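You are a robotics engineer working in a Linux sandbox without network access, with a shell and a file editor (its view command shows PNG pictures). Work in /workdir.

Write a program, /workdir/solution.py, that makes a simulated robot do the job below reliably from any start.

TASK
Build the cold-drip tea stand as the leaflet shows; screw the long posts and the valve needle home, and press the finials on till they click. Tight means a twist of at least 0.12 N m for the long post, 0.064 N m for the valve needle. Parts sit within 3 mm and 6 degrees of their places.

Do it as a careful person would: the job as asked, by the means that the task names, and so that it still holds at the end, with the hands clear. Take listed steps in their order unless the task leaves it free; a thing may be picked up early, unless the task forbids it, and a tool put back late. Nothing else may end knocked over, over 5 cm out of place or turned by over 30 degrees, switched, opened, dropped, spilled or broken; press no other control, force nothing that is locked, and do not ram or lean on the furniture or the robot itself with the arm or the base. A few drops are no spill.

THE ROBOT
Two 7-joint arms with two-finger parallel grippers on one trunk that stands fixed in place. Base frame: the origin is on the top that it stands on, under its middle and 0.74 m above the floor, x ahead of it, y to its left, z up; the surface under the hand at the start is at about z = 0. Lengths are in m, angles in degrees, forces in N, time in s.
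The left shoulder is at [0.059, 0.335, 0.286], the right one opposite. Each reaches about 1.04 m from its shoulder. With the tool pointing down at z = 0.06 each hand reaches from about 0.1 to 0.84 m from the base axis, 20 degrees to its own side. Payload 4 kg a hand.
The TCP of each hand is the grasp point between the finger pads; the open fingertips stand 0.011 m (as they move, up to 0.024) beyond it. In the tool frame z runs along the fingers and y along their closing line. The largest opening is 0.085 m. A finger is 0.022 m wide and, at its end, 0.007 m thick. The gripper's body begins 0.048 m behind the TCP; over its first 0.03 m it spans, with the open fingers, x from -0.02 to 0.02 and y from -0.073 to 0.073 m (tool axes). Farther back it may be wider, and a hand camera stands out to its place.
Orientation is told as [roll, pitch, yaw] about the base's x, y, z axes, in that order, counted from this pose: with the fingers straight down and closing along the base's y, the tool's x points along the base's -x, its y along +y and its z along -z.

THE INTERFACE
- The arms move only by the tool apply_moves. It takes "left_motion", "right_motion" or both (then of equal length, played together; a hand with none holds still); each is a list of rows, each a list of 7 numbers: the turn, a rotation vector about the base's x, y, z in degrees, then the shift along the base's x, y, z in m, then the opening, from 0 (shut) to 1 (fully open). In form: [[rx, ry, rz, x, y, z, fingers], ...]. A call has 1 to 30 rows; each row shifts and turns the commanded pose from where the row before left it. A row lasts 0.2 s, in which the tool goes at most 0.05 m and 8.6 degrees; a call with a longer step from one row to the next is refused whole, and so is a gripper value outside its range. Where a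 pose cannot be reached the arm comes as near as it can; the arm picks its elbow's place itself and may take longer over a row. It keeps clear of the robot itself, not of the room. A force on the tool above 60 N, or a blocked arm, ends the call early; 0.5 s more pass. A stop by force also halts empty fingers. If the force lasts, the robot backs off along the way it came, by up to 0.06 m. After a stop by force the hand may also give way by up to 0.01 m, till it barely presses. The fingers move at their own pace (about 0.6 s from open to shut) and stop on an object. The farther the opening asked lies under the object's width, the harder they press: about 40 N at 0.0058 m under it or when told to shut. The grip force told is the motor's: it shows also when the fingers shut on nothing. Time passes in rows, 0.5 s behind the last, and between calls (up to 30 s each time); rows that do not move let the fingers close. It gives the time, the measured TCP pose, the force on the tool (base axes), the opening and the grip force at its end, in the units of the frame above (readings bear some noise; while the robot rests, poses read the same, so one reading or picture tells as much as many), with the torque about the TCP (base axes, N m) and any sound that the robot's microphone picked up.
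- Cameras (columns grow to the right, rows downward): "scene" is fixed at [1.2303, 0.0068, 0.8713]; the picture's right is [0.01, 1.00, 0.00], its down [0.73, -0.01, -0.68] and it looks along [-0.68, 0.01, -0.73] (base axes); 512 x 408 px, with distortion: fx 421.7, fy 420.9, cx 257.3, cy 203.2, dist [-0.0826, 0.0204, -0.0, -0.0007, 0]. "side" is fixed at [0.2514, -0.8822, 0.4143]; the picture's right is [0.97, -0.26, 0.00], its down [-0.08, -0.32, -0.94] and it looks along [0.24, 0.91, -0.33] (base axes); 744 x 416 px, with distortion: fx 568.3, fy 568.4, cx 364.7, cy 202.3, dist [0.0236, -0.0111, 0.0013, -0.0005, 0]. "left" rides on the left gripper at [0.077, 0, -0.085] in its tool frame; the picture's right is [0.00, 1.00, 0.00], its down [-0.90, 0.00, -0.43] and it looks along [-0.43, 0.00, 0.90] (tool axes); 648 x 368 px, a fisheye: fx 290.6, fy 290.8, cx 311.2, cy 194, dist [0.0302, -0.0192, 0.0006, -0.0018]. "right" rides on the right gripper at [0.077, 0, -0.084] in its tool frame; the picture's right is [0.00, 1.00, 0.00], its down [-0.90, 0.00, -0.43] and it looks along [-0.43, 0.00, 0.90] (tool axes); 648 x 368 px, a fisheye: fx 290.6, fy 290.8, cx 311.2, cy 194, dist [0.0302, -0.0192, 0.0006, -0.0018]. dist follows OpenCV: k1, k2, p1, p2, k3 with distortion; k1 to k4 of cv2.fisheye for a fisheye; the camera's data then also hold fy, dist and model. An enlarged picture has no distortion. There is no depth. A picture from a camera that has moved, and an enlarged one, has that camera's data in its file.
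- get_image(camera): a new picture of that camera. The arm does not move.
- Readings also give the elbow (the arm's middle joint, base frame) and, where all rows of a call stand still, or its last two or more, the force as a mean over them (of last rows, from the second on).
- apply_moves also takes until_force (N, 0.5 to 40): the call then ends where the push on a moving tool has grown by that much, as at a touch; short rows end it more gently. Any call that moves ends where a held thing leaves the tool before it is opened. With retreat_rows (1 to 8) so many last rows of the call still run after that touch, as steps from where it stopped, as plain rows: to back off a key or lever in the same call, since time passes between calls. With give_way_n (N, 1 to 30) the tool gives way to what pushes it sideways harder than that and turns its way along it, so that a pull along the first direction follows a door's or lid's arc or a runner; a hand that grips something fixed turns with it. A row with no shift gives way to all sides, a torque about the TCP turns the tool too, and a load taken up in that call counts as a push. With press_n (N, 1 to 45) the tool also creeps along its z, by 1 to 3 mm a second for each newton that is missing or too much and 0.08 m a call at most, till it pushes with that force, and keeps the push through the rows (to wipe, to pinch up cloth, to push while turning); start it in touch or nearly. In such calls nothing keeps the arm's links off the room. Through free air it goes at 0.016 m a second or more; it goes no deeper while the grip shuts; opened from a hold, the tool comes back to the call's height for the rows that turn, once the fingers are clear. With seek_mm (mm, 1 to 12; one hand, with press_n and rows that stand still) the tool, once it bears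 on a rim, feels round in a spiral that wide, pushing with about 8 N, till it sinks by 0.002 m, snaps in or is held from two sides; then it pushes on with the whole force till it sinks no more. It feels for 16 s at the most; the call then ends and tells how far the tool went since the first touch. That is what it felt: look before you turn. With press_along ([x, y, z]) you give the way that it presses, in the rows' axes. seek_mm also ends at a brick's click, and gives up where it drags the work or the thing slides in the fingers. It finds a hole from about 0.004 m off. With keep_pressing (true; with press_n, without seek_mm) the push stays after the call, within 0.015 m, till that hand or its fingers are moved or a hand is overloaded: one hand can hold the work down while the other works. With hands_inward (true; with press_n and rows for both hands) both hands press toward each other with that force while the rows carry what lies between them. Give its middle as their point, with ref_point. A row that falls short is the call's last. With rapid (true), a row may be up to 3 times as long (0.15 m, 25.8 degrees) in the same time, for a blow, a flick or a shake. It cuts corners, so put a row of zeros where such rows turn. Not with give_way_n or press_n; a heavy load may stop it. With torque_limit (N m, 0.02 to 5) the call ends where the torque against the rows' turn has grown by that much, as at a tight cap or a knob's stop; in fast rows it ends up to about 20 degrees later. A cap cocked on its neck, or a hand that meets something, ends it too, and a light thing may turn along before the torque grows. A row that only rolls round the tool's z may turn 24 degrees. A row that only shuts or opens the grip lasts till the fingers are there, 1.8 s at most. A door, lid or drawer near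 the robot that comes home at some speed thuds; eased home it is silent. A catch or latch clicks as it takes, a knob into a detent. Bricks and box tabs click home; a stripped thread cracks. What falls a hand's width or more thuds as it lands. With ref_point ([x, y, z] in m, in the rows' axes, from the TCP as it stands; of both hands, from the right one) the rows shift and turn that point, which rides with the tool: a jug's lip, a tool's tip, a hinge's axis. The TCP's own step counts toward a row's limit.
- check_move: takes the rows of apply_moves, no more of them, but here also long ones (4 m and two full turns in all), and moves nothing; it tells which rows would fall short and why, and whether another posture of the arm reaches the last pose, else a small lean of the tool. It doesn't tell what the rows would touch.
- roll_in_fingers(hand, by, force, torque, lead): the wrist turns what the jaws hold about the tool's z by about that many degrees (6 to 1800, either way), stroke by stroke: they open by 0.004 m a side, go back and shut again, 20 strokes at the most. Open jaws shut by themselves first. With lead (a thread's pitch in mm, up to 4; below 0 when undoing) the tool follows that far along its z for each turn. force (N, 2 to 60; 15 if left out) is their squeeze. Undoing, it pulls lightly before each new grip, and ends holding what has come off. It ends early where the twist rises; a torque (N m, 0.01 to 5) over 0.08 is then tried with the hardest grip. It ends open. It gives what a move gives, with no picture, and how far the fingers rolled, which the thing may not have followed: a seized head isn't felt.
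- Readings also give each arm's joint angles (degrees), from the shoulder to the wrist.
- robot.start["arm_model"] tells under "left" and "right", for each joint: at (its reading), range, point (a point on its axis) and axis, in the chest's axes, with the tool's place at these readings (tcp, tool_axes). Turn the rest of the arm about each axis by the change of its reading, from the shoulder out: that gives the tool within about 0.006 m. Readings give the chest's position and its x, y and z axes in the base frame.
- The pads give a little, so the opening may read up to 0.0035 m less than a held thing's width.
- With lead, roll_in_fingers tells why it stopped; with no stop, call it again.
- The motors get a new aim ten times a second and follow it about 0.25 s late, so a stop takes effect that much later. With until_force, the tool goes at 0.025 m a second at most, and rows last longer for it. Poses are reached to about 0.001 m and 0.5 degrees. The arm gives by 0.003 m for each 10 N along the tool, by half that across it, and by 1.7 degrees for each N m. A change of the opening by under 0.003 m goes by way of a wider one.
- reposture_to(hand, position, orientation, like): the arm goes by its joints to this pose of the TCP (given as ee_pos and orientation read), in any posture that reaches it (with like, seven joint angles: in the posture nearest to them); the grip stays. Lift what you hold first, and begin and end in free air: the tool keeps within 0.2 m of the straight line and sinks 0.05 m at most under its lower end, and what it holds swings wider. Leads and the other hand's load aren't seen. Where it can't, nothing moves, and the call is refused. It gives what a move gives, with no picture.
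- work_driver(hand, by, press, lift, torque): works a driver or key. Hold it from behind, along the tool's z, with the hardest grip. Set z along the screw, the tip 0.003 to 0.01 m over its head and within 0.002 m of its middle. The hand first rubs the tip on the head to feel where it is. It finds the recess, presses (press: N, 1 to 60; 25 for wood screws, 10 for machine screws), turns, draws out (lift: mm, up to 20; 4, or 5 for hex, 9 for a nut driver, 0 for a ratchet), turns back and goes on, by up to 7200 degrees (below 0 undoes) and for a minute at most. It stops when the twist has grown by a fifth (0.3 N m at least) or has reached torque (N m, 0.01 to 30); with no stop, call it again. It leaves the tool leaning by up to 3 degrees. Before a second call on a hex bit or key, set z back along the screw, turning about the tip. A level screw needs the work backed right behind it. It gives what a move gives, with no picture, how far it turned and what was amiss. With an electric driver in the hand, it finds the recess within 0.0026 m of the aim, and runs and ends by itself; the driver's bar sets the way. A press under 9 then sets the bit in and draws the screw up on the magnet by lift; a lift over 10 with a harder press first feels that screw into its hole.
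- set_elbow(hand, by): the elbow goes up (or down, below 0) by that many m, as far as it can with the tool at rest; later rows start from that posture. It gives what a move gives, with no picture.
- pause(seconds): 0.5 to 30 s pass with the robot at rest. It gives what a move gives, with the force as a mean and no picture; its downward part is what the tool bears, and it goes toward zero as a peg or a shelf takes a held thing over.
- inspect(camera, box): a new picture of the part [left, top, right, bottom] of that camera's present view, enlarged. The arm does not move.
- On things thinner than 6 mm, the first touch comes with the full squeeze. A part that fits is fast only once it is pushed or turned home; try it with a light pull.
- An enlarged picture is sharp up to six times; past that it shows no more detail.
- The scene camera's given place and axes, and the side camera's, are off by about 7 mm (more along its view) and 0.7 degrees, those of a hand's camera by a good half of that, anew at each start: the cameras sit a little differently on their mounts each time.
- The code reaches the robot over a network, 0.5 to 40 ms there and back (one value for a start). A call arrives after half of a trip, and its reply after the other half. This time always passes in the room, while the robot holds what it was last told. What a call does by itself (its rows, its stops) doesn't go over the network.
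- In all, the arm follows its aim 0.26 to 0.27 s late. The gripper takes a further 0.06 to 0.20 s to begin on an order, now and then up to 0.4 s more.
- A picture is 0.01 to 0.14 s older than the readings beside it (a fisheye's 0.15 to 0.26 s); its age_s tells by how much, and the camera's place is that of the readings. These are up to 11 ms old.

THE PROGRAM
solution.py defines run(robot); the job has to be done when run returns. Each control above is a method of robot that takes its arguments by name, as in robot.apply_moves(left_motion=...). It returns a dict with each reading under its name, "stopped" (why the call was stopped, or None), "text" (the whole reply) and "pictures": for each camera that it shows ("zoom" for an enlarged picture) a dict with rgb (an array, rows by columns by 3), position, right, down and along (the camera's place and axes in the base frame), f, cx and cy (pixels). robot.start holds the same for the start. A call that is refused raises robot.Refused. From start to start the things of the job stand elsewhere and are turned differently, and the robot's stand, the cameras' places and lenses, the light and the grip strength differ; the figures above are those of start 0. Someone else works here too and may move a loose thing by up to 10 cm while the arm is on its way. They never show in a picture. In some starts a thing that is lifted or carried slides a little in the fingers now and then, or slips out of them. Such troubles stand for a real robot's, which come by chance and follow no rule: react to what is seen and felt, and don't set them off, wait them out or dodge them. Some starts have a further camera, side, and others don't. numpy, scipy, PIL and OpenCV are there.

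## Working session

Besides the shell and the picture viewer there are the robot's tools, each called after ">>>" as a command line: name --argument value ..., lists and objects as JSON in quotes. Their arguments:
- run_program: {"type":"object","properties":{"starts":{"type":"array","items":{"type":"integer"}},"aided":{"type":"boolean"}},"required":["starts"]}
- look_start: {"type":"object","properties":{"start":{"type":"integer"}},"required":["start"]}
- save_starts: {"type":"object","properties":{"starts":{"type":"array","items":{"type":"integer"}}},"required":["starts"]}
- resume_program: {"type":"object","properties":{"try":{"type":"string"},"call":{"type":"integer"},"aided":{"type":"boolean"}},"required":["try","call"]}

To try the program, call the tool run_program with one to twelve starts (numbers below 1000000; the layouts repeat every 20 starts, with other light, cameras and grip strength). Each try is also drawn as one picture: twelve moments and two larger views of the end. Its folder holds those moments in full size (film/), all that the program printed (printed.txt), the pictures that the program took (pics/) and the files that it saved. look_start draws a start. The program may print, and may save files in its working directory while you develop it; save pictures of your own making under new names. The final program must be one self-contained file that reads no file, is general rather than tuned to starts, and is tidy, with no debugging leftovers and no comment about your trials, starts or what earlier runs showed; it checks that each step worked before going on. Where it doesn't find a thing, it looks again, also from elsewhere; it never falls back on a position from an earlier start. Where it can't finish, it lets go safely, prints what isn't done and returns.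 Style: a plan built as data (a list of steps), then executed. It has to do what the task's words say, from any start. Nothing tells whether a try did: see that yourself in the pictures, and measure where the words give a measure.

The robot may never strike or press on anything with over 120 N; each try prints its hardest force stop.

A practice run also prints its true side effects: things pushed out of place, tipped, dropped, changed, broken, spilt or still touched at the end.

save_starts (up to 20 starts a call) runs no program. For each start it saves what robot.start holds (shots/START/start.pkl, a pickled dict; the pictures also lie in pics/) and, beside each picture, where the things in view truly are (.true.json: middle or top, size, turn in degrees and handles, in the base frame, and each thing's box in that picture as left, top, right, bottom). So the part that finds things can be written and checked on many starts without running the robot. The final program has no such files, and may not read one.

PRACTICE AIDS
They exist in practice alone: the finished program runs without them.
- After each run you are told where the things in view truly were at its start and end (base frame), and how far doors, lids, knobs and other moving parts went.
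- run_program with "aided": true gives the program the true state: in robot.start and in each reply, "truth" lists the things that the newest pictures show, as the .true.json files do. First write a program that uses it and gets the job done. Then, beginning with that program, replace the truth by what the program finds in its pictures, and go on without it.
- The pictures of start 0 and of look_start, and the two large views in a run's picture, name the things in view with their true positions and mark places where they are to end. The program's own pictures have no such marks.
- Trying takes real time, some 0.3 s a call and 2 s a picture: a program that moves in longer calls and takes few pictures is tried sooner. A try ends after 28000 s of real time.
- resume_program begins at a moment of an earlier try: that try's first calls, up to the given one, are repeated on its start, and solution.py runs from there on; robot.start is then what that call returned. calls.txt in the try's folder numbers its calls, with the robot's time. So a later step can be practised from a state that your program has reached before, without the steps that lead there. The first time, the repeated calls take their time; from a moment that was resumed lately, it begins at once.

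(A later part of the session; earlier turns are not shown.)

```bash
cd /workdir && ls -la . src dev && cat src/m0_head.py src/m1_shapes.py src/m2_parts.py
```

```text
.:
total 72
drwxr-xr-x  8 agent agent  4096 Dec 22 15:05 .
drwxr-xr-x 22 root  root   4096 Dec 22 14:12 ..
drwxr-xr-x  2 agent agent  4096 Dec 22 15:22 dev
-rw-r--r--  1 agent agent   595 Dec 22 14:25 mont.py
drwxr-xr-x  2 agent agent  4096 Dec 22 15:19 pics
drwxr-xr-x 16 agent agent  4096 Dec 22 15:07 runs
drwxr-xr-x 22 agent agent  4096 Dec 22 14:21 shots
-rw-r--r--  1 agent agent 26235 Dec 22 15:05 solution.py
drwxr-xr-x  2 agent agent  4096 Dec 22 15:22 src
drwxr-xr-x  3 agent agent  4096 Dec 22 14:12 start0
-rw-r--r--  1 agent agent   698 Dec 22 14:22 tt.py

dev:
total 52
drwxr-xr-x 2 agent agent 4096 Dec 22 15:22 .
drwxr-xr-x 8 agent agent 4096 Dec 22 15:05 ..
-rw-r--r-- 1 agent agent 3603 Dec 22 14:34 base.py
-rw-r--r-- 1 agent agent 2831 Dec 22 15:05 base2.py
-rw-r--r-- 1 agent agent 1614 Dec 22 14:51 cal1.py
-rw-r--r-- 1 agent agent 1228 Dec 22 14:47 e1.py
-rw-r--r-- 1 agent agent 1124 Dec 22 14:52 e2.py
-rw-r--r-- 1 agent agent 6901 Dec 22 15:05 e3.py
-rw-r--r-- 1 agent agent  905 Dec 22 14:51 lib.py
-rw-r--r-- 1 agent agent 2911 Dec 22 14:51 meas.py
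-rw-r--r-- 1 agent agent  457 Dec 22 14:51 mounts0.pkl
-rw-r--r-- 1 agent agent  923 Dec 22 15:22 t1.py

src:
total 36
drwxr-xr-x 2 agent agent 4096 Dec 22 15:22 .
drwxr-xr-x 8 agent agent 4096 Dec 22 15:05 ..
-rw-r--r-- 1 agent agent 2060 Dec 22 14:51 m0_head.py
-rw-r--r-- 1 agent agent 6479 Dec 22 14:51 m1_shapes.py
-rw-r--r-- 1 agent agent 1595 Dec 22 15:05 m2_parts.py
-rw-r--r-- 1 agent agent 6369 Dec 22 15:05 m3_vision.py
-rw-r--r-- 1 agent agent 1949 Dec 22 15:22 m5_arm.py
"""Builds the cold-drip tea stand with two arms, guided by the hand cameras and by touch."""
import itertools
from dataclasses import dataclass, field

import cv2
import numpy as np
from scipy.spatial.transform import Rotation

MM = 0.001
UP = np.array([0.0, 0.0, 1.0])
HANDS = ("left", "right")


# ---------------------------------------------------------------- poses

def pose(rotation=None, position=(0, 0, 0)):
    """A 4 x 4 pose."""
    out = np.eye(4)
    if rotation is not None:
        out[:3, :3] = rotation
    out[:3, 3] = position
    return out


def shift(x=0.0, y=0.0, z=0.0):
    return pose(None, (x, y, z))


def turn(axis, degrees):
    """A turn about an axis, given as 'x', 'y', 'z' or as a vector."""
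    axis = np.eye(3)["xyz".index(axis)] if isinstance(axis, str) else unit(axis)
    return pose(cv2.Rodrigues(axis * np.radians(degrees))[0])


def inverse(p):
    return pose(p[:3, :3].T, -p[:3, :3].T @ p[:3, 3])


def apply(p, points):
    return np.asarray(points) @ p[:3, :3].T + p[:3, 3]


def unit(v):
    v = np.asarray(v, float)
    return v / (np.linalg.norm(v, axis=-1, keepdims=True) + 1e-12)


def moved(p, offset):
    """The pose shifted along the base's axes."""
    return pose(p[:3, :3], p[:3, 3] + offset)


def nudged(p, step):
    """The pose shifted by step[:3] and turned in place by step[3:] (base axes, radians)."""
    return pose(cv2.Rodrigues(np.array(step[3:], float))[0] @ p[:3, :3], p[:3, 3] + step[:3])


def turn_between(a, b):
    """The rotation vector (base axes, degrees) that takes the axes of a to those of b."""
    return Rotation.from_matrix(b[:3, :3] @ a[:3, :3].T).as_rotvec(degrees=True)


def angle(a, b):
    return float(np.degrees(np.arccos(np.clip(unit(a) @ unit(b), -1, 1))))


def distance(a, b):
    return float(np.linalg.norm(a[:3, 3] - b[:3, 3]))


def heading(p):
    """Where the pose's x axis points, in degrees about the vertical."""
    return float(np.degrees(np.arctan2(p[1, 0], p[0, 0])))


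def standing(position, yaw=0.0):
    return moved(turn("z", yaw), position)


# ---------------------------------------------------------------- shapes

class Solid:
    """A profile of (radius, height) in mm, swept round an axis or, with core, round a rectangle."""

    CELL = 0.25 * MM
    BORDER = 4 * MM

    def __init__(self, profile, at=(0, 0), core=(0, 0), hole=False, glass=False):
        self.profile = np.array(profile, float) * MM
        self.at = np.array([*at, 0.0]) * MM
        self.core = np.array(core, float) * MM
        self.hole, self.glass = hole, glass
        self.origin = np.array([0.0, self.profile[:, 1].min() - self.BORDER])
        extent = self.profile.max(0) + self.BORDER - self.origin
        mask = np.zeros(np.ceil(extent[::-1] / self.CELL).astype(int), np.uint8)
        cv2.fillPoly(mask, [np.round((self.profile - self.origin) / self.CELL).astype(np.int32)], 1)
        self.field = self.CELL * (cv2.distanceTransform(1 - mask, cv2.DIST_L2, 5)
                                  - cv2.distanceTransform(mask, cv2.DIST_L2, 5))

    def gap(self, points):
        """The signed distance of points from the surface."""
        p = points - self.at
        r = np.hypot(np.maximum(np.abs(p[..., 0]) - self.core[0], 0),
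                     np.maximum(np.abs(p[..., 1]) - self.core[1], 0)) / self.CELL
        z = (p[..., 2] - self.origin[1]) / self.CELL
        col = np.minimum(r, self.field.shape[1] - 1)
        row = np.clip(z, 0, self.field.shape[0] - 1)
        near = self.field[(row + 0.5).astype(int), (col + 0.5).astype(int)]
        return near + self.CELL * np.hypot(r - col, z - row)

    def outline(self, radius):
        """Points on the swept-round line, with their outward directions."""
        if not self.core.any():
            count = int(np.clip(radius / MM * 2.5, 12, 64))
            a = np.arange(count) * 2 * np.pi / count
            return np.zeros((count, 3)), np.stack([np.cos(a), np.sin(a), 0 * a], 1)
        centres, outs = [], []
        for axis, side in itertools.product((0, 1), (-1, 1)):
            span = self.core[1 - axis] - 2 * MM
            for along in np.linspace(-span, span, int(span / MM / 2.5) + 2):
                centres.append(np.insert([along, 0.0], axis, side * self.core[axis]))
                outs.append(np.eye(3)[axis] * side)
        return np.array(centres), np.array(outs)

    def edges(self):
        """Rows of point, direction and the normals of the two faces that meet there."""
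        ends = np.roll(self.profile, -1, 0)
        normals = unit(ends - self.profile)[:, ::-1] * [1, -1]
        rows = []

        def lift(out, v):
            return out * v[0] + UP * v[1]

        for k, (corner, end) in enumerate(zip(self.profile, ends)):
            before, after = normals[k - 1], normals[k]
            if self.hole:
                if not corner[0]:
                    continue
                before, after = (np.array([0, 1.0 if corner[1] > MM else -1.0]), np.array([-1.0, 0]))
            if corner[0] > 0:
                centre, out = self.outline(corner[0])
                rows.append([centre + lift(out, corner), np.cross(UP, out),
                             lift(out, before), lift(out, after)])
            if self.hole or self.core.any() or min(corner[0], end[0]) == 0 or after[0] < 0.2:
                continue
            a = np.arange(48) * np.pi / 24
            out, left, right = (np.stack([np.cos(a + d), np.sin(a + d), 0 * a], 1)
                                for d in (0, -np.pi / 48, np.pi / 48))
            count = int(np.ceil(np.linalg.norm(end - corner) / (2.5 * MM)))
            for s in (np.arange(count) + 0.5) / count:
                rows.append([lift(out, corner + s * (end - corner)), lift(out, unit(end - corner)),
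                             lift(left, after), lift(right, after)])
        rows = np.concatenate([np.stack(row, 1) for row in rows])
        rows[:, 0] += self.at
        return rows


class Shape:
    """A part made of solids; its origin is the middle of its foot and its z points up."""

    def __init__(self, *solids):
        self.solids = solids
        rows = [s.edges() for s in solids]
        self.owner = np.concatenate([np.full(len(r), k) for k, r in enumerate(rows)])
        self.point, self.tangent, self.normal_a, self.normal_b = np.concatenate(rows).swapaxes(0, 1)
        self.crease = np.sum(self.normal_a * self.normal_b, 1) < 0.5
        self.height = self.point[:, 2].max()
        self.radius = np.hypot(*self.point[:, :2].T).max()
        self.middle = UP * self.height / 2
        self.reach = np.linalg.norm(self.point - self.middle, axis=1).max()

    def gap(self, points, opaque=False):
        """The signed distance of points (in the part's frame) from the part."""
        out = np.full(points.shape[:-1], np.inf)
        for solid in self.solids:
            if solid.hole:
                out = np.maximum(out, -solid.gap(points))
            elif not (opaque and solid.glass):
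                out = np.minimum(out, solid.gap(points))
        return out

    def blocks(self, points, eye):
        """Which of the points (in the part's frame) the part hides from the eye."""
        ray = unit(eye - points)
        to_middle = self.middle - points
        along = np.sum(ray * to_middle, 1)
        half = np.sqrt(np.maximum(self.reach ** 2 - np.sum(to_middle ** 2, 1) + along ** 2, 0))
        depth = np.maximum(along - half, 0.8 * MM)
        hidden = np.zeros(len(points), bool)
        live = np.flatnonzero(depth < along + half)
        for _ in range(40):
            if not len(live):
                break
            gap = self.gap(points[live] + ray[live] * depth[live, None], opaque=True)
            hidden[live] = gap < -0.6 * MM
            depth[live] += np.maximum(gap, MM)
            live = live[~hidden[live] & (depth[live] < (along + half)[live])]
        return hidden

    def visible_edges(self, eye):
        """The indices of the edge points that show from the eye (in the part's frame)."""
        ray = eye - self.point
        front_a = np.sum(ray * self.normal_a, 1) > 0
        front_b = np.sum(ray * self.normal_b, 1) > 0
        index = np.flatnonzero((front_a != front_b) | (front_a & self.crease))
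        return index[~self.blocks(self.point[index], eye)]


def rod(radius, low, high, bevel=0.0):
    """The profile of a cylinder whose upper rim may be bevelled."""
    rim = [(radius, high - bevel), (radius - bevel, high)] if bevel else [(radius, high)]
    return [(0, low), (radius, low), *rim, (0, high)]


SHAPES = {
    "plinth": Shape(Solid([(0, 0), (2, 1.5), (2, 14.8), (0.8, 16), (0, 16)], core=(98, 53)),
                    Solid([(31, 16), (34, 16), (34, 19), (31, 19)]),
                    Solid(rod(3, 16, 27, 0.8), at=(75, 0)), Solid(rod(3, 16, 27, 0.8), at=(-75, 0))),
    "shelf": Shape(Solid(rod(1, 0, 10), core=(94, 28)), Solid(rod(23, 0, 10), hole=True),
                   Solid(rod(4.6, 0, 10), at=(75, 0), hole=True), Solid(rod(4.6, 0, 10), at=(-75, 0), hole=True)),
    "long post": Shape(Solid([(0, 0), (11, 0), (11, 100), (4, 100), (4, 119), (3, 120), (0, 120)])),
    "short post": Shape(Solid([(0, 0), (11, 0), (11, 70), (4, 70), (4, 86), (3, 87), (0, 87)])),
    "coaster": Shape(Solid(rod(29, 0, 12))),
    "beaker": Shape(Solid([(0, 0), (27, 0), (27, 64), (24, 64), (24, 5), (0, 5)])),
    "dripper": Shape(Solid([(0, 0), (21.7, 0), (21.7, 24), (27, 24), (27, 50), (23, 50), (23, 26), (0, 26)])),
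    "strainer": Shape(Solid([(0, 0), (15.5, 0), (17.5, 2), (17.5, 36.5), (26, 36.5), (26, 44.7), (15.5, 44.7), (15.5, 35.5), (0, 35.5)])),
    "spreader": Shape(Solid([(0, 0), (13, 0), (13, 6), (22, 6), (22, 9), (7, 9), (7, 23), (0, 23)])),
    "finial": Shape(Solid([(0, 0), (11, 0), (11, 13), (9, 17), (5, 20), (0, 20)])),
    "tank": Shape(Solid([(0, 0), (21, 0), (21, 9), (28, 9), (28, 75), (25, 75), (25, 12), (0, 12)], glass=True),
                  Solid(rod(11.7, 12, 26))),
    "lid": Shape(Solid([(11, 0), (23, 0), (23, 6), (28, 6), (28, 15.5), (27, 16.5), (11, 16.5)])),
    "needle": Shape(Solid([(0, 0), (3, 0), (3, 65), (9, 65), (9, 83), (7, 85), (0, 85)])),
}
```

```bash
cd /workdir && cat src/m3_vision.py src/m5_arm.py && cat dev/lib.py tt.py mont.py
```

```text
# ---------------------------------------------------------------- pictures

class View:
    """A picture with its camera; mount corrects the camera's given pose."""

    def __init__(self, picture, mount=None):
        self.picture = picture
        self.given = pose(np.stack([picture[k] for k in ("right", "down", "along")], 1), picture["position"])
        self.given[:3, :3] = Rotation.from_matrix(self.given[:3, :3]).as_matrix()
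        self.mount = np.eye(4) if mount is None else mount
        self.image = cv2.GaussianBlur(picture["rgb"].astype(np.float32), (0, 0), 0.8)
        self.size = np.array(self.image.shape[1::-1])

    @property
    def pose(self):
        return self.given @ self.mount

    @property
    def eye(self):
        return self.pose[:3, 3]

    def project(self, points, camera=None):
        """Where points of the base frame lie in the picture."""
        p = apply(inverse(self.pose if camera is None else camera), points)
        return self.to_pixels(p)

    def to_pixels(self, p):
        c = self.picture
        if c.get("model") == "fisheye":
            r = np.hypot(p[..., 0], p[..., 1]) + 1e-12
            t = np.arctan2(r, p[..., 2])
            uv = p[..., :2] * (t * np.polyval([*c["dist"][::-1], 1], t * t) / r)[..., None]
        else:
            uv = p[..., :2] / np.maximum(p[..., 2:], 1e-3)
        return uv * [c["f"], c.get("fy", c["f"])] + [c["cx"], c["cy"]]

    def holds(self, uv, margin=3):
        return np.all((uv > margin) & (uv < self.size - 1 - margin), -1)

    def sample(self, image, uv):
        uv = uv.astype(np.float32)
        return cv2.remap(image, uv[..., 0], uv[..., 1], cv2.INTER_LINEAR, borderMode=cv2.BORDER_REPLICATE)


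@dataclass
class Matches:
    """Edge points of a shape (in its own frame) and the picture's edges found for them."""
    view: View
    index: np.ndarray
    point: np.ndarray
    target: np.ndarray
    across: np.ndarray
    strength: np.ndarray
    metres: np.ndarray

    def errors(self, place, camera=None):
        uv = self.view.project(apply(place, self.point), camera)
        return np.sum((uv - self.target) * self.across, 1) * self.metres


def edge_points(view, shape, place, screens=()):
    """The shape's edge points that the view shows: index, pixel, direction across, metres a pixel."""
    index = shape.visible_edges(apply(inverse(place), view.eye))
    points = apply(place, shape.point[index])
    uv = view.project(points)
    along = view.project(points + shape.tangent[index] @ place[:3, :3].T * 1e-4) - uv
    metres = (points - view.eye) @ view.pose[:3, 2] / view.picture["f"]
    keep = view.holds(uv) & (metres > 0) & (np.linalg.norm(along, axis=1) * metres > 0.25e-4)
    for other, other_place in screens:
        back = inverse(other_place)
        keep[keep] = ~other.blocks(apply(back, points[keep]), apply(back, view.eye))
    return index[keep], uv[keep], unit(along[keep])[:, ::-1] * [1, -1], metres[keep]


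def match_edges(view, shape, place, spread, screens=()):
    """Looks across each edge of the shape, about spread metres far, for an edge in the picture."""
    index, uv, across, metres = edge_points(view, shape, place, screens)
    if not len(index):
        return Matches(view, index, shape.point[index], uv, across, metres, metres)
    sigma = max(spread / np.median(metres), 1.0)
    step = max(0.5, sigma / 12)
    offsets = np.arange(-int(2.5 * sigma / step) - 3, int(2.5 * sigma / step) + 4) * step
    line = uv[:, None] + across[:, None] * offsets[:, None]
    aside = (across[:, ::-1] * [1, -1])[:, None] * 1.5
    colours = sum(view.sample(view.image, line + k * aside) for k in (-1, 0, 1)) / 3
    slope = np.linalg.norm(colours[:, 2:] - colours[:, :-2], axis=2) / (2 * step)
    slope /= 40 + colours[:, 1:-1].mean(2)
    peak = (slope[:, 1:-1] > slope[:, :-2]) & (slope[:, 1:-1] >= slope[:, 2:])
    merit = peak * np.minimum(slope[:, 1:-1], 0.15) * np.exp(-0.5 * (offsets[2:-2] / sigma) ** 2)
    best, row = merit.argmax(1) + 1, np.arange(len(index))
    a, b, c = slope[row, best - 1], slope[row, best], slope[row, best + 1]
    offset = offsets[best + 1] + step * np.clip(0.5 * (a - c) / (a - 2 * b + c - 1e-9), -0.5, 0.5)
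    strength = np.clip((b - 0.01) / 0.04, 0, 1) * (merit.max(1) > 0)
    return Matches(view, index, shape.point[index], uv + across * offset[:, None], across, strength, metres)


def robust_step(errors, strength, count, spread, prior=None):
    """One Gauss-Newton step; errors(step) and prior(step) give residuals, the latter in sigmas."""
    probes = np.eye(count) * 1e-5
    now = errors(np.zeros(count))
    slopes = np.stack([errors(p) - now for p in probes], 1) / 1e-5
    weight = strength / (1 + (now / (0.6 * spread)) ** 2) ** 2 / (2 * spread) ** 2
    normal, pull = slopes.T @ (slopes * weight[:, None]), slopes.T @ (weight * now)
    if prior:
        off = prior(np.zeros(count))
        bend = np.stack([prior(p) - off for p in probes], 1) / 1e-5
        normal, pull = normal + bend.T @ bend, pull + bend.T @ off
    return -np.linalg.solve(normal + np.eye(count) * 1e2, pull)


def fit_pose(shape, views, start, sigma, frame=None, spreads=(3, 2, 1.5, 1, 0.6, 0.4), screens=()):
    """Lays the shape on the pictures' edges; returns its pose and the share of its edges that were found.

    sigma tells how far it may shift (mm) and turn (degrees) from start, along the axes of frame.
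    """
    frame = pose(None, apply(start, shape.middle)) if frame is None else frame
    scale = np.maximum(sigma, 1e-3) * np.repeat([MM, np.pi / 180], 3)
    local, state = inverse(frame) @ start, np.zeros(6)

    def placed(step):
        return frame @ nudged(np.eye(4), state + step) @ local

    for spread in spreads:
        matches = [match_edges(view, shape, placed(0), spread * MM, screens) for view in views]
        strength = np.concatenate([m.strength for m in matches])
        if len(strength) < 8:
            return start, 0.0

        def errors(step):
            return np.concatenate([m.errors(placed(step)) for m in matches])

        for _ in range(2):
            state = state + robust_step(errors, strength, 6, spread * MM, lambda step: (state + step) / scale)
    limit = np.concatenate([np.maximum(0.6 * MM, 0.9 * m.metres) for m in matches])
    return placed(0), float(np.mean(np.minimum(2 * strength, 1) * (np.abs(errors(0)) < limit)))


# ---------------------------------------------------------------- arms

DOWN = pose(np.diag([-1.0, 1.0, -1.0]))
WIDEST = 0.085


class Kinematics:
    """One arm's joints, to foresee how it follows a path of its tool."""

    def __init__(self, start, hand):
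        model = start["arm_model"][hand]
        chest = pose(np.array(start["chest axes"]).T, start["chest position"])
        self.zero = np.radians(model["at"])
        self.limits = np.radians(model["range"])
        self.points = apply(chest, model["point"])
        self.axes = unit(np.array(model["axis"]) @ chest[:3, :3].T)
        self.tool = chest @ pose(Rotation.from_matrix(np.array(model["tool_axes"]).T).as_matrix(), model["tcp"])
        self.twists = np.zeros((7, 4, 4))
        self.twists[:, :3, :3] = np.cross(np.eye(3), self.axes[:, None])
        self.twists[:, :3, 3] = np.cross(self.points, self.axes)
        self.squares = self.twists @ self.twists

    def forward(self, joints):
        """The tool's pose, and a point on and the direction of each joint's axis."""
        q = (joints - self.zero)[:, None, None]
        links = np.eye(4) + np.sin(q) * self.twists + (1 - np.cos(q)) * self.squares
        for k in range(1, 7):
            links[k] = links[k - 1] @ links[k]
        points = np.einsum("kij,kj->ki", links[:, :3, :3], self.points) + links[:, :3, 3]
        return links[6] @ self.tool, points, np.einsum("kij,kj->ki", links[:, :3, :3], self.axes)

    def step(self, joints, goal):
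        """The least change of the joints towards goal, and how far off the tool was."""
        tool, points, axes = self.forward(joints)
        spin = goal[:3, :3] @ tool[:3, :3].T
        error = np.r_[goal[:3, 3] - tool[:3, 3], 0.15 * (spin - spin.T)[[2, 0, 1], [1, 2, 0]]]
        slopes = np.c_[np.cross(axes, tool[:3, 3] - points), 0.3 * axes].T
        return slopes.T @ np.linalg.solve(slopes @ slopes.T + 1e-4 * np.eye(6), error), np.linalg.norm(error)
import pickle,glob,json,sys,os
for f in sorted(glob.glob('/workdir/src/m*.py')): exec(compile(open(f).read(),f,'exec'))
np.set_printoptions(precision=4,suppress=True,linewidth=170)
def draw(view,items,scale=1):
    im=cv2.resize(view.picture['rgb'][:,:,::-1],None,fx=scale,fy=scale,interpolation=cv2.INTER_CUBIC).copy()
    for shape,place in items:
        idx,uv,ac,m=edge_points(view,shape,place)
        for p in uv: cv2.circle(im,tuple(np.round(((p+.5)*scale-.5)*16).astype(int)),12,(255,0,255),-1,cv2.LINE_AA,4)
    return im
def grid(ims,cols,w,out):
    ims=[cv2.resize(i,(w,int(i.shape[0]*w/i.shape[1])),interpolation=cv2.INTER_AREA) for i in ims]
    h=max(i.shape[0] for i in ims)
    ims=[np.vstack([i,np.zeros((h-i.shape[0],w,3),np.uint8)]) for i in ims]
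    while len(ims)%cols: ims.append(ims[0]*0)
    cv2.imwrite(out,np.vstack([np.hstack(ims[k:k+cols]) for k in range(0,len(ims),cols)]))
import json,glob,collections
def truth(i):
    out={}
    for f in glob.glob(f'shots/{i}/pics/*.true.json'):
        for t in json.load(open(f))['things']:
            out[(t['name'],tuple(t['centre']))]=t
    return list(out.values())
if __name__=='__main__':
    by=collections.defaultdict(list)
    for i in range(20):
        for t in truth(i): by[t['name']].append((i,t))
    for n,l in by.items():
        print(n,len(l),l[0][1]['size'], set(k for i,t in l for k in t))
        print('  '+'; '.join(f"{i}:{t['centre'][0]:.3f},{t['centre'][1]:.3f},{t['centre'][2]:.3f}"+(f" y{t['yaw']:.0f}" if n in('stand plinth','stand shelf') else '')+(f" T{t['tilt']}" if t['tilt'] else '') for i,t in l))
import sys,cv2,numpy as np
# mont.py out cols width files...
out,cols,w=sys.argv[1],int(sys.argv[2]),int(sys.argv[3]); fs=sys.argv[4:]
ims=[cv2.imread(f) for f in fs]
ims=[cv2.resize(i,(w,int(i.shape[0]*w/i.shape[1])),interpolation=cv2.INTER_AREA) for i in ims]
h=max(i.shape[0] for i in ims)
ims=[np.vstack([i,np.zeros((h-i.shape[0],w,3),np.uint8)]) for i in ims]
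for i,f in zip(ims,fs): cv2.putText(i,f.split('/')[-1][:-4],(3,14),0,0.5,(0,255,255),1)
while len(ims)%cols: ims.append(np.zeros_like(ims[0]))
cv2.imwrite(out,np.vstack([np.hstack(ims[k:k+cols]) for k in range(0,len(ims),cols)]))
```

```bash
cd /workdir && cat dev/base2.py dev/e3.py dev/cal1.py dev/t1.py; ls runs runs/007_start0 | head -60; ls start0/pics shots/0 shots/0/pics
```

```text
import pickle,time,os
LOG=open('log.txt','w')
def say(*a): print(*a,file=LOG,flush=True)
DOWN=pose(np.diag([-1.,1,-1]))
def tool(p,yaw=0,pitch=0): return moved(turn('z',yaw)@turn('y',pitch)@DOWN,p)
def tipz(w): return 0.011+np.sqrt(0.05715**2-(w/2-0.005)**2)-0.0431
STD=('clock','left_','right_','chest ',"left joints","right joints")
class B:
    def __init__(s,robot):
        s.r=robot; s.last=robot.start; s.g={h:min(1.,s.last[h+'_grip_width']/0.085) for h in HANDS}; s.pics=[]
    def T(s,h):
        return moved(pose(Rotation.from_euler('xyz',s.last[h+'_orientation'],degrees=True).as_matrix())@DOWN,s.last[h+'_ee_pos'])
    def note(s,h,r,tag=''):
        s.last=r; l=r
        extra=[x for x in r['text'].split('\n') if not x.startswith(STD+('stopped',))]
        say(s.r._n,tag,h[0],'t',l['clock'],l[h+'_ee_pos'],l[h+'_orientation'],'F',l[h+'_force'],'T',l[h+'_torque'],'w',l[h+'_grip_width'],l[h+'_gripper_force'],'q7',l[h+'_joint angles'][6],(r['stopped'] or '')[:100],extra or '')
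        return r
    def rows(s,h,rows,tag='',**kw):
        return s.note(h,s.r.apply_moves(**{h+'_motion':[[float(x) for x in r] for r in rows]},**kw),tag)
    def go(s,h,T,g=None,step=0.045,rstep=8,tag='go',**kw):
        if g is not None: s.g[h]=g
        A=s.T(h); d=T[:3,3]-A[:3,3]; w=turn_between(A,T)
        n=int(max(1,np.ceil(np.linalg.norm(d)/step),np.ceil(np.linalg.norm(w)/rstep)))
        rows=[[*(w/n),*(d/n),s.g[h]]]*n
        for i in range(0,n,30):
            if s.rows(h,rows[i:i+30],tag,**kw)['stopped']: break
        return s.last
    def by(s,h,x=0,y=0,z=0,**kw): return s.go(h,moved(s.T(h),[x,y,z]),**kw)
    def grip(s,h,w):
        s.g[h]=float(np.clip(w/0.085,0,1)); return s.rows(h,[[0,0,0,0,0,0,s.g[h]]]*2,'grip')
    def still(s,h,n=2,tag='still',**kw): return s.rows(h,[[0,0,0,0,0,0,s.g[h]]]*n,tag,**kw)
    def zoom(s,c,box,tag=''):
        z=s.r.inspect(camera=c,box=[float(x) for x in box])['pictures']['zoom']; l=s.last
        s.pics.append(dict(z,tag=tag,hand=c,tool={h:s.T(h) for h in HANDS},width={h:l[h+'_grip_width'] for h in HANDS})); pickle.dump(s.pics,open('log.pkl','wb')); return z
    def at(s,c,P,rad,tag=''):
        c0=s.r.start['pictures'][c]; v=View(c0); cam=v.pose
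        if c in HANDS:
            st=s.r.start; T0=moved(pose(Rotation.from_euler('xyz',st[c+'_orientation'],degrees=True).as_matrix())@DOWN,st[c+'_ee_pos']); cam=s.T(c)@inverse(T0)@cam
        u,w=v.project(np.array(P),cam); H,W=c0['rgb'].shape[:2]
        half=np.clip(c0['f']*rad/np.linalg.norm(cam[:3,3]-P),20,H/2-1); u=np.clip(u,half,W-half); w=np.clip(w,half,H-half)
        return s.zoom(c,[u-half,w-half,u+half,w+half],tag)
    def truth(s,name):
        r=s.r.get_image(camera='scene'); say('  truth',[(t['name'],t['centre'],t['yaw'],t['tilt']) for t in r.get('truth',[]) if t['name'].split()[-1] in name])
def expA(robot,b):
    mounts=pickle.load(open('/workdir/dev/mounts0.pkl','rb'))
    PL=standing([0.48356,0.05283,0.01],44.5); h='right'
    park={'left':tool([0.45,0.45,0.35],60),'right':tool([0.35,-0.4,0.35],-45)}
    b.go('left',park['left'])
    for k,(xy,sx) in enumerate((([0.2501,-0.0815],75),([0.2007,-0.1311],-75))):
        b.go(h,tool([*xy,0.2],-45),g=0.5); b.go(h,tool([*xy,0.092],-45))
        b.grip(h,0); b.by(h,z=0.14)
        S=apply(PL,[sx*MM,0,0.027])
        b.go(h,tool([*S[:2],0.23],-45)); b.go(h,tool(S+[0,0,0.082+0.006],-45))
        b.by(h,z=-0.015,step=0.003,until_force=8,tag='touch')
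        b.still(h,2,'seek',press_n=8,seek_mm=2)
        r=b.note(h,robot.roll_in_fingers(hand=h,by=1800,lead=1,torque=0.3 if k else 0.25),'roll')
        b.grip(h,0.04); b.by(h,z=0.1)
    b.truth('post plinth')
    def plinth(h,yaw,z):
        b.go(h,tool([*(PL[:2,3]-turn('z',yaw)[:2,0]*0.05),z],yaw)); b.still(h,1)
        v=View(b.at(h,PL[:3,3],0.12,'plinth'),mounts[h])
        p,q=fit_pose(SHAPES['plinth'],[v],PL,[10,10,0,0,0,5]); say('  plinth',p[:3,3]*1000,heading(p),q); return p
    def job(h,name,xyz,yaw,pitch,gz,w,sx,zf,pyaw,force=5,after=None):
        sh=SHAPES[name]; P=standing(xyz,44.5); safe=max(0.2,zf+gz+0.05,0.16+gz)
        G=tool(np.array(xyz)+[0,0,gz],yaw,pitch)
        b.go(h,moved(b.T(h),[0,0,max(0,safe-b.T(h)[2,3])]),g=min(1,(w+0.022)/0.085))
        b.go(h,moved(G,[0,0,0.12])); b.go(h,moved(G,[0,0,0.015])); b.go(h,G,step=0.01); b.grip(h,0)
        rel=inverse(b.T(h))@P; rel[1,3]+=-apply(rel,[0,0,gz])[1]
        b.by(h,z=0.12); b.still(h,1)
        T=b.T(h); v=View(b.at(h,apply(T@rel,sh.middle),sh.reach*1.2,name),mounts[h])
        p,q=fit_pose(sh,[v],T@rel,[3,.5,3,1,4,1],frame=T); r2=inverse(T)@p; say('  inhand',name,(r2[:3,3]-rel[:3,3])*1000,turn_between(rel,r2),q,'rel',r2[:3,3]*1000)
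        if name!='needle' and q>0.3: rel=r2
        goal=pl[h]@shift(sx*MM,0,zf-0.01)
        Tg=min((goal@turn('z',a)@inverse(rel) for a in (range(0,360,3) if name!='shelf' else (0,180))),key=lambda t:np.linalg.norm(turn_between(t,tool([0,0,0],pyaw,pitch))))
        top=max(Tg[2,3]+0.04,0.165+gz,state['top']+gz+0.02)
        mid=b.T(h); mid[:2,3]=0.75*mid[:2,3]+0.25*Tg[:2,3]; mid[2,3]=top; b.go(h,mid)
        b.go(h,moved(Tg,[0,0,top-Tg[2,3]]))
        clear={'shelf':.025,'dripper':.03,'strainer':.042,'short post':.016,'tank':.015,'needle':.025}.get(name,.012)
        b.go(h,moved(Tg,[0,0,clear])); b.go(h,moved(Tg,[0,0,clear]))
        b.by(h,z=-clear-0.004,step=0.003,until_force=force,tag='touch'); say('  ERR',name,(b.T(h)[:3,3]-Tg[:3,3])*1000)
        if b.T(h)[2,3]-Tg[2,3]>0.0015 and name not in('finial','needle'):
            b.still(h,2,'seek',press_n=8,seek_mm=3); say('  ERR',name,(b.T(h)[:3,3]-Tg[:3,3])*1000)
        if after: after(Tg)
        b.grip(h,w+0.012); b.by(h,z=0.06); b.truth(name); state['top']=max(state['top'],zf+sh.height)
        b.at('side',apply(goal,sh.middle),0.1,name)
    state={'top':0.146}; pl={}
    pl['right']=plinth('right',-45,0.3); b.go('right',park['right']); pl['left']=plinth('left',45,0.3)
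    job('left','coaster',[.80305,.0939,.01],0,-15,0.004+0.019+0.002,.058,0,.026,-5)
    b.go('left',park['left'])
    job('right','beaker',[.548,-.1035,.01],-45,0,0.06,.054,0,.038,-10)
    job('right','shelf',[.3706,-.1802,.02],-135.5,0,0.018,.058,0,.126,-135)
    b.go('right',park['right'])
    job('left','dripper',[.5552,.2081,.01],45,0,0.05,.054,0,.112,45)
    job('left','strainer',[.7951,.3081,0],10,-15,0.06,.052,0,.1255,45)
    job('left','spreader',[.6731,.0544,.01],10,0,0.036,.014,0,.164,45)
    b.go('left',park['left'])
    job('right','short post',[.4185,.1308,.01],-45,0,0.065,.022,75,.136,-45)
    job('right','short post',[.1722,-.1025,.01],-135,0,0.065,.022,-75,.136,-45)
    job('right','shelf',[.4327,-.2432,.02],-135.5,0,0.018,.058,0,.206,-135)
    def press(Tg):
        for f in (10,20,30):
            b.still('right',6,'press',press_n=f); say('  ERR',(b.T('right')[:3,3]-Tg[:3,3])*1000)
        b.by('right',z=0.008)
    job('right','finial',[.2551,-.1813,.01],-135,0,0.028,.022,75,.216,-45,after=press)
    job('right','finial',[.1312,-.1585,.0],-135,0,0.028,.022,-75,.216,-45,force=35)
    b.go('right',park['right'])
    job('left','tank',[.6579,.2087,.01],10,0,0.07,.056,0,.207,45)
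    job('left','needle',[.7745,.222,.0149],10,-10,0.085,.018,0,.215,45)
    b.at('side',apply(PL,[0,0,.25]),0.05,'end')
def expB(robot,b):
    h='right'; b.go('left',tool([0.45,0.45,0.35],60))
    b.go(h,tool([0.5,-0.1,0.25],-45))
    for k in range(3): b.still(h,1)
    for d in ([.0003,0,0],[-.0003,0,0],[0,.0003,0],[0,-.0003,0],[0,0,-.002],[0,0,.002]):
        for k in range(5): b.rows(h,[[0,0,0,*d,1]],str(d))
    for k in range(3):
        b.rows(h,[[0,0,0,0,0,-.005,1]]*4,'down'); b.still(h,1)
    for k in range(3): b.rows(h,[[0,0,0,0,0,.005,1]]*4,'up')
    for w in (0.085,0.07,0.056,0.022,0.0):
        b.go(h,tool([0.68,-0.04,0.06],-45),g=w/0.085); b.still(h,2); b.by(h,z=-0.05,step=0.002,until_force=3,tag='mat'); b.still(h,3); b.by(h,z=0.03)
    b.go(h,tool([0.45,-0.2,0.3],-45),g=1)
    for yaw,w in ((-15,.085),(-15,.022),(-105,.085),(-105,.056),(-105,.022)):
        b.go(h,tool([0.42,-0.2,0.3],yaw),g=w/0.085); b.still(h,3); b.at('side',[0.42,-0.2,0.38],0.13,'hand')
        if yaw==-105: b.zoom(h,[130,0,498,368],'fingers')
def expC(robot,b):
    h='left'; b.go('right',tool([0.3,-0.45,0.35],-45))
    for name,xyz,yaw,pitch,gz,w in (('spreader',[.6731,.0544,.01],10,0,0.036,.014),('lid',[.7243,.3854,0],10,0,0.029,.056),('strainer',[.7951,.3081,0],10,-15,0.06,.052),('tank',[.6579,.2087,.01],10,0,0.07,.056),('dripper',[.5552,.2081,.01],45,0,0.06,.054),('needle',[.7745,.222,.0149],10,-10,0.09,.018)):
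        G=tool(np.array(xyz)+[0,0,gz],yaw,pitch)
        b.go(h,moved(G,[0,0,0.12]),g=min(1,(w+0.022)/0.085)); b.go(h,G); b.grip(h,0); b.by(h,z=0.12)
        b.go(h,tool([0.45,-0.05,0.37],-15,pitch)); b.still(h,1); b.at('side',[0.45,-0.05,0.37-gz/2],0.05,name); b.at(h,[0.45,-0.05,0.37-gz/2],0.06,name)
        if name=='needle': b.at('scene',[.7745,.222,.03],0.05,'holder'); return
        b.go(h,moved(G,[0,0,0.14])); b.go(h,moved(G,[0,0,0.001])); b.grip(h,w+0.02); b.by(h,z=0.14)
def expD(robot,b):
    h='right'; b.go('left',tool([0.45,0.45,0.35],60)); G=tool([.4836,.0528,.026+0.0175],-45.5)
    b.go(h,moved(G,[0,0,.12])); b.go(h,moved(G,[0,0,.004])); b.grip(h,0.078); b.by(h,z=-0.02,step=.002,until_force=3); b.by(h,z=0.0035); b.grip(h,0); b.still(h,3); b.at('side',G[:3,3],0.05)
    b.by(h,z=0.03,step=.005); b.still(h,3); b.truth('plinth'); b.at('side',G[:3,3],0.1)
    b.go(h,moved(turn('z',0)@tool([.45,.0,.075],-70),[0,0,0])); b.still(h,3); b.truth('plinth')
    b.by(h,z=-0.05,step=.004,until_force=5); b.grip(h,.085); b.by(h,z=.1); b.truth('plinth')
def run(robot):
    b=B(robot); n=int(os.getcwd().split('start')[-1])
    {0:expA,20:expB,40:expC,60:expD}[n](robot,b)
exec(open('/workdir/dev/lib.py').read())
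log=pickle.load(open('runs/007_start0/log.pkl','rb'))
sh=SHAPES['plinth']
def calib(views,place,freez,spreads=(6,5,4,3,2,1.5,1,.7,.5,.4,.3,.3),pr=True):
    mount=np.eye(4)
    for sp in spreads:
        for v in views: v.mount=mount
        ms=[match_edges(v,sh,place,sp*MM) for v in views]
        for it in range(2):
            def st(x): return nudged(place,[x[0],x[1],x[9]*freez,0,0,x[2]]), nudged(mount,x[3:9])
            def err(x):
                p,m=st(x); return np.concatenate([k.errors(p,k.view.given@m) for k in ms])
            x=robust_step(err,np.concatenate([k.strength for k in ms]),10,sp*MM)
            place,mount=st(x)
    for v in views: v.mount=mount
    if pr: print('plinth',place[:3,3]*1000,round(heading(place),3),'mount',mount[:3,3]*1000,turn_between(np.eye(4),mount),'med err',np.median(np.abs(err(x*0)))*1000)
    return place,mount
mounts={}
for h in HANDS:
    views=[View(z) for z in log if z['tag']=='plinth' and z['hand']==h]
    calib(views,standing([0.484,0.053,0.01],45),1)
    place,mounts[h]=calib(views,standing([0.484,0.053,0.01],45),0)
    for v in views:
        p=place
        for sp in (1,.5,.3,.3):
            m=match_edges(v,sh,p,sp*MM)
            x=robust_step(lambda x:m.errors(nudged(p,[x[0],x[1],x[3],0,0,x[2]])),m.strength,4,sp*MM); p=nudged(p,[x[0],x[1],x[3],0,0,x[2]])
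        print('   ',(p[:3,3]-place[:3,3])*1000,round(heading(p)-heading(place),3),np.median(np.abs(m.errors(p)))*1000)
pickle.dump(mounts,open('dev/mounts0.pkl','wb'))
grid([draw(views[k],[(sh,place)],1.5) for k in (1,7)],2,972,'pics/a.png')
exec(open('/workdir/dev/lib.py').read())
log=pickle.load(open('runs/007_start0/log.pkl','rb')); st=pickle.load(open('shots/0/start.pkl','rb'))
for h in HANDS:
    K=Kinematics(st,h); L=[z for z in log if z['hand']==h]
    T=lambda z:moved(pose(Rotation.from_euler('xyz',z['rpy'],degrees=True).as_matrix())@DOWN,z['tcp'])
    for a,b in list(zip(L,L[1:]))[::2]:
        q=np.radians(a['q']); A,Bp=T(a),T(b); w=turn_between(A,Bp)
        for s in np.linspace(0,1,30):
            g=pose(Rotation.from_rotvec(w*s,degrees=True).as_matrix()@A[:3,:3],A[:3,3]+s*(Bp[:3,3]-A[:3,3]))
            for k in range(2): q=q+K.step(q,g)[0]
        t,p,ax=K.forward(np.radians(b['q']))
        S,E,W=p[1],p[3],p[5]; n=unit(W-S); e=unit((E-S)-n*((E-S)@n)); u=unit(UP-n*n[2])
        print(h[0],np.round(b['q']),np.round(np.degrees(q)-b['q']),'fkerr',round(distance(t,Bp)*1000,1),'swivel',round(np.degrees(np.arctan2(np.cross(u,e)@n,u@e))))
runs:
002_start0
003_start0
004_start0
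005_start0
006_start0
007_start0
008_start1
008_start2
008_start3
009_start0
010_start0
010_start20
010_start40
010_start60

runs/007_start0:
calls.txt
film
film.png
log.pkl
pics
printed.txt
solution.py
shots/0:
pics
start.pkl

shots/0/pics:
000_left.json
000_left.png
000_left.true.json
000_right.json
000_right.png
000_right.true.json
000_scene.json
000_scene.png
000_scene.true.json
000_side.json
000_side.png
000_side.true.json

start0/pics:
000_left.json
000_left.png
000_right.json
000_right.png
000_scene.json
000_scene.png
000_side.json
000_side.png
```

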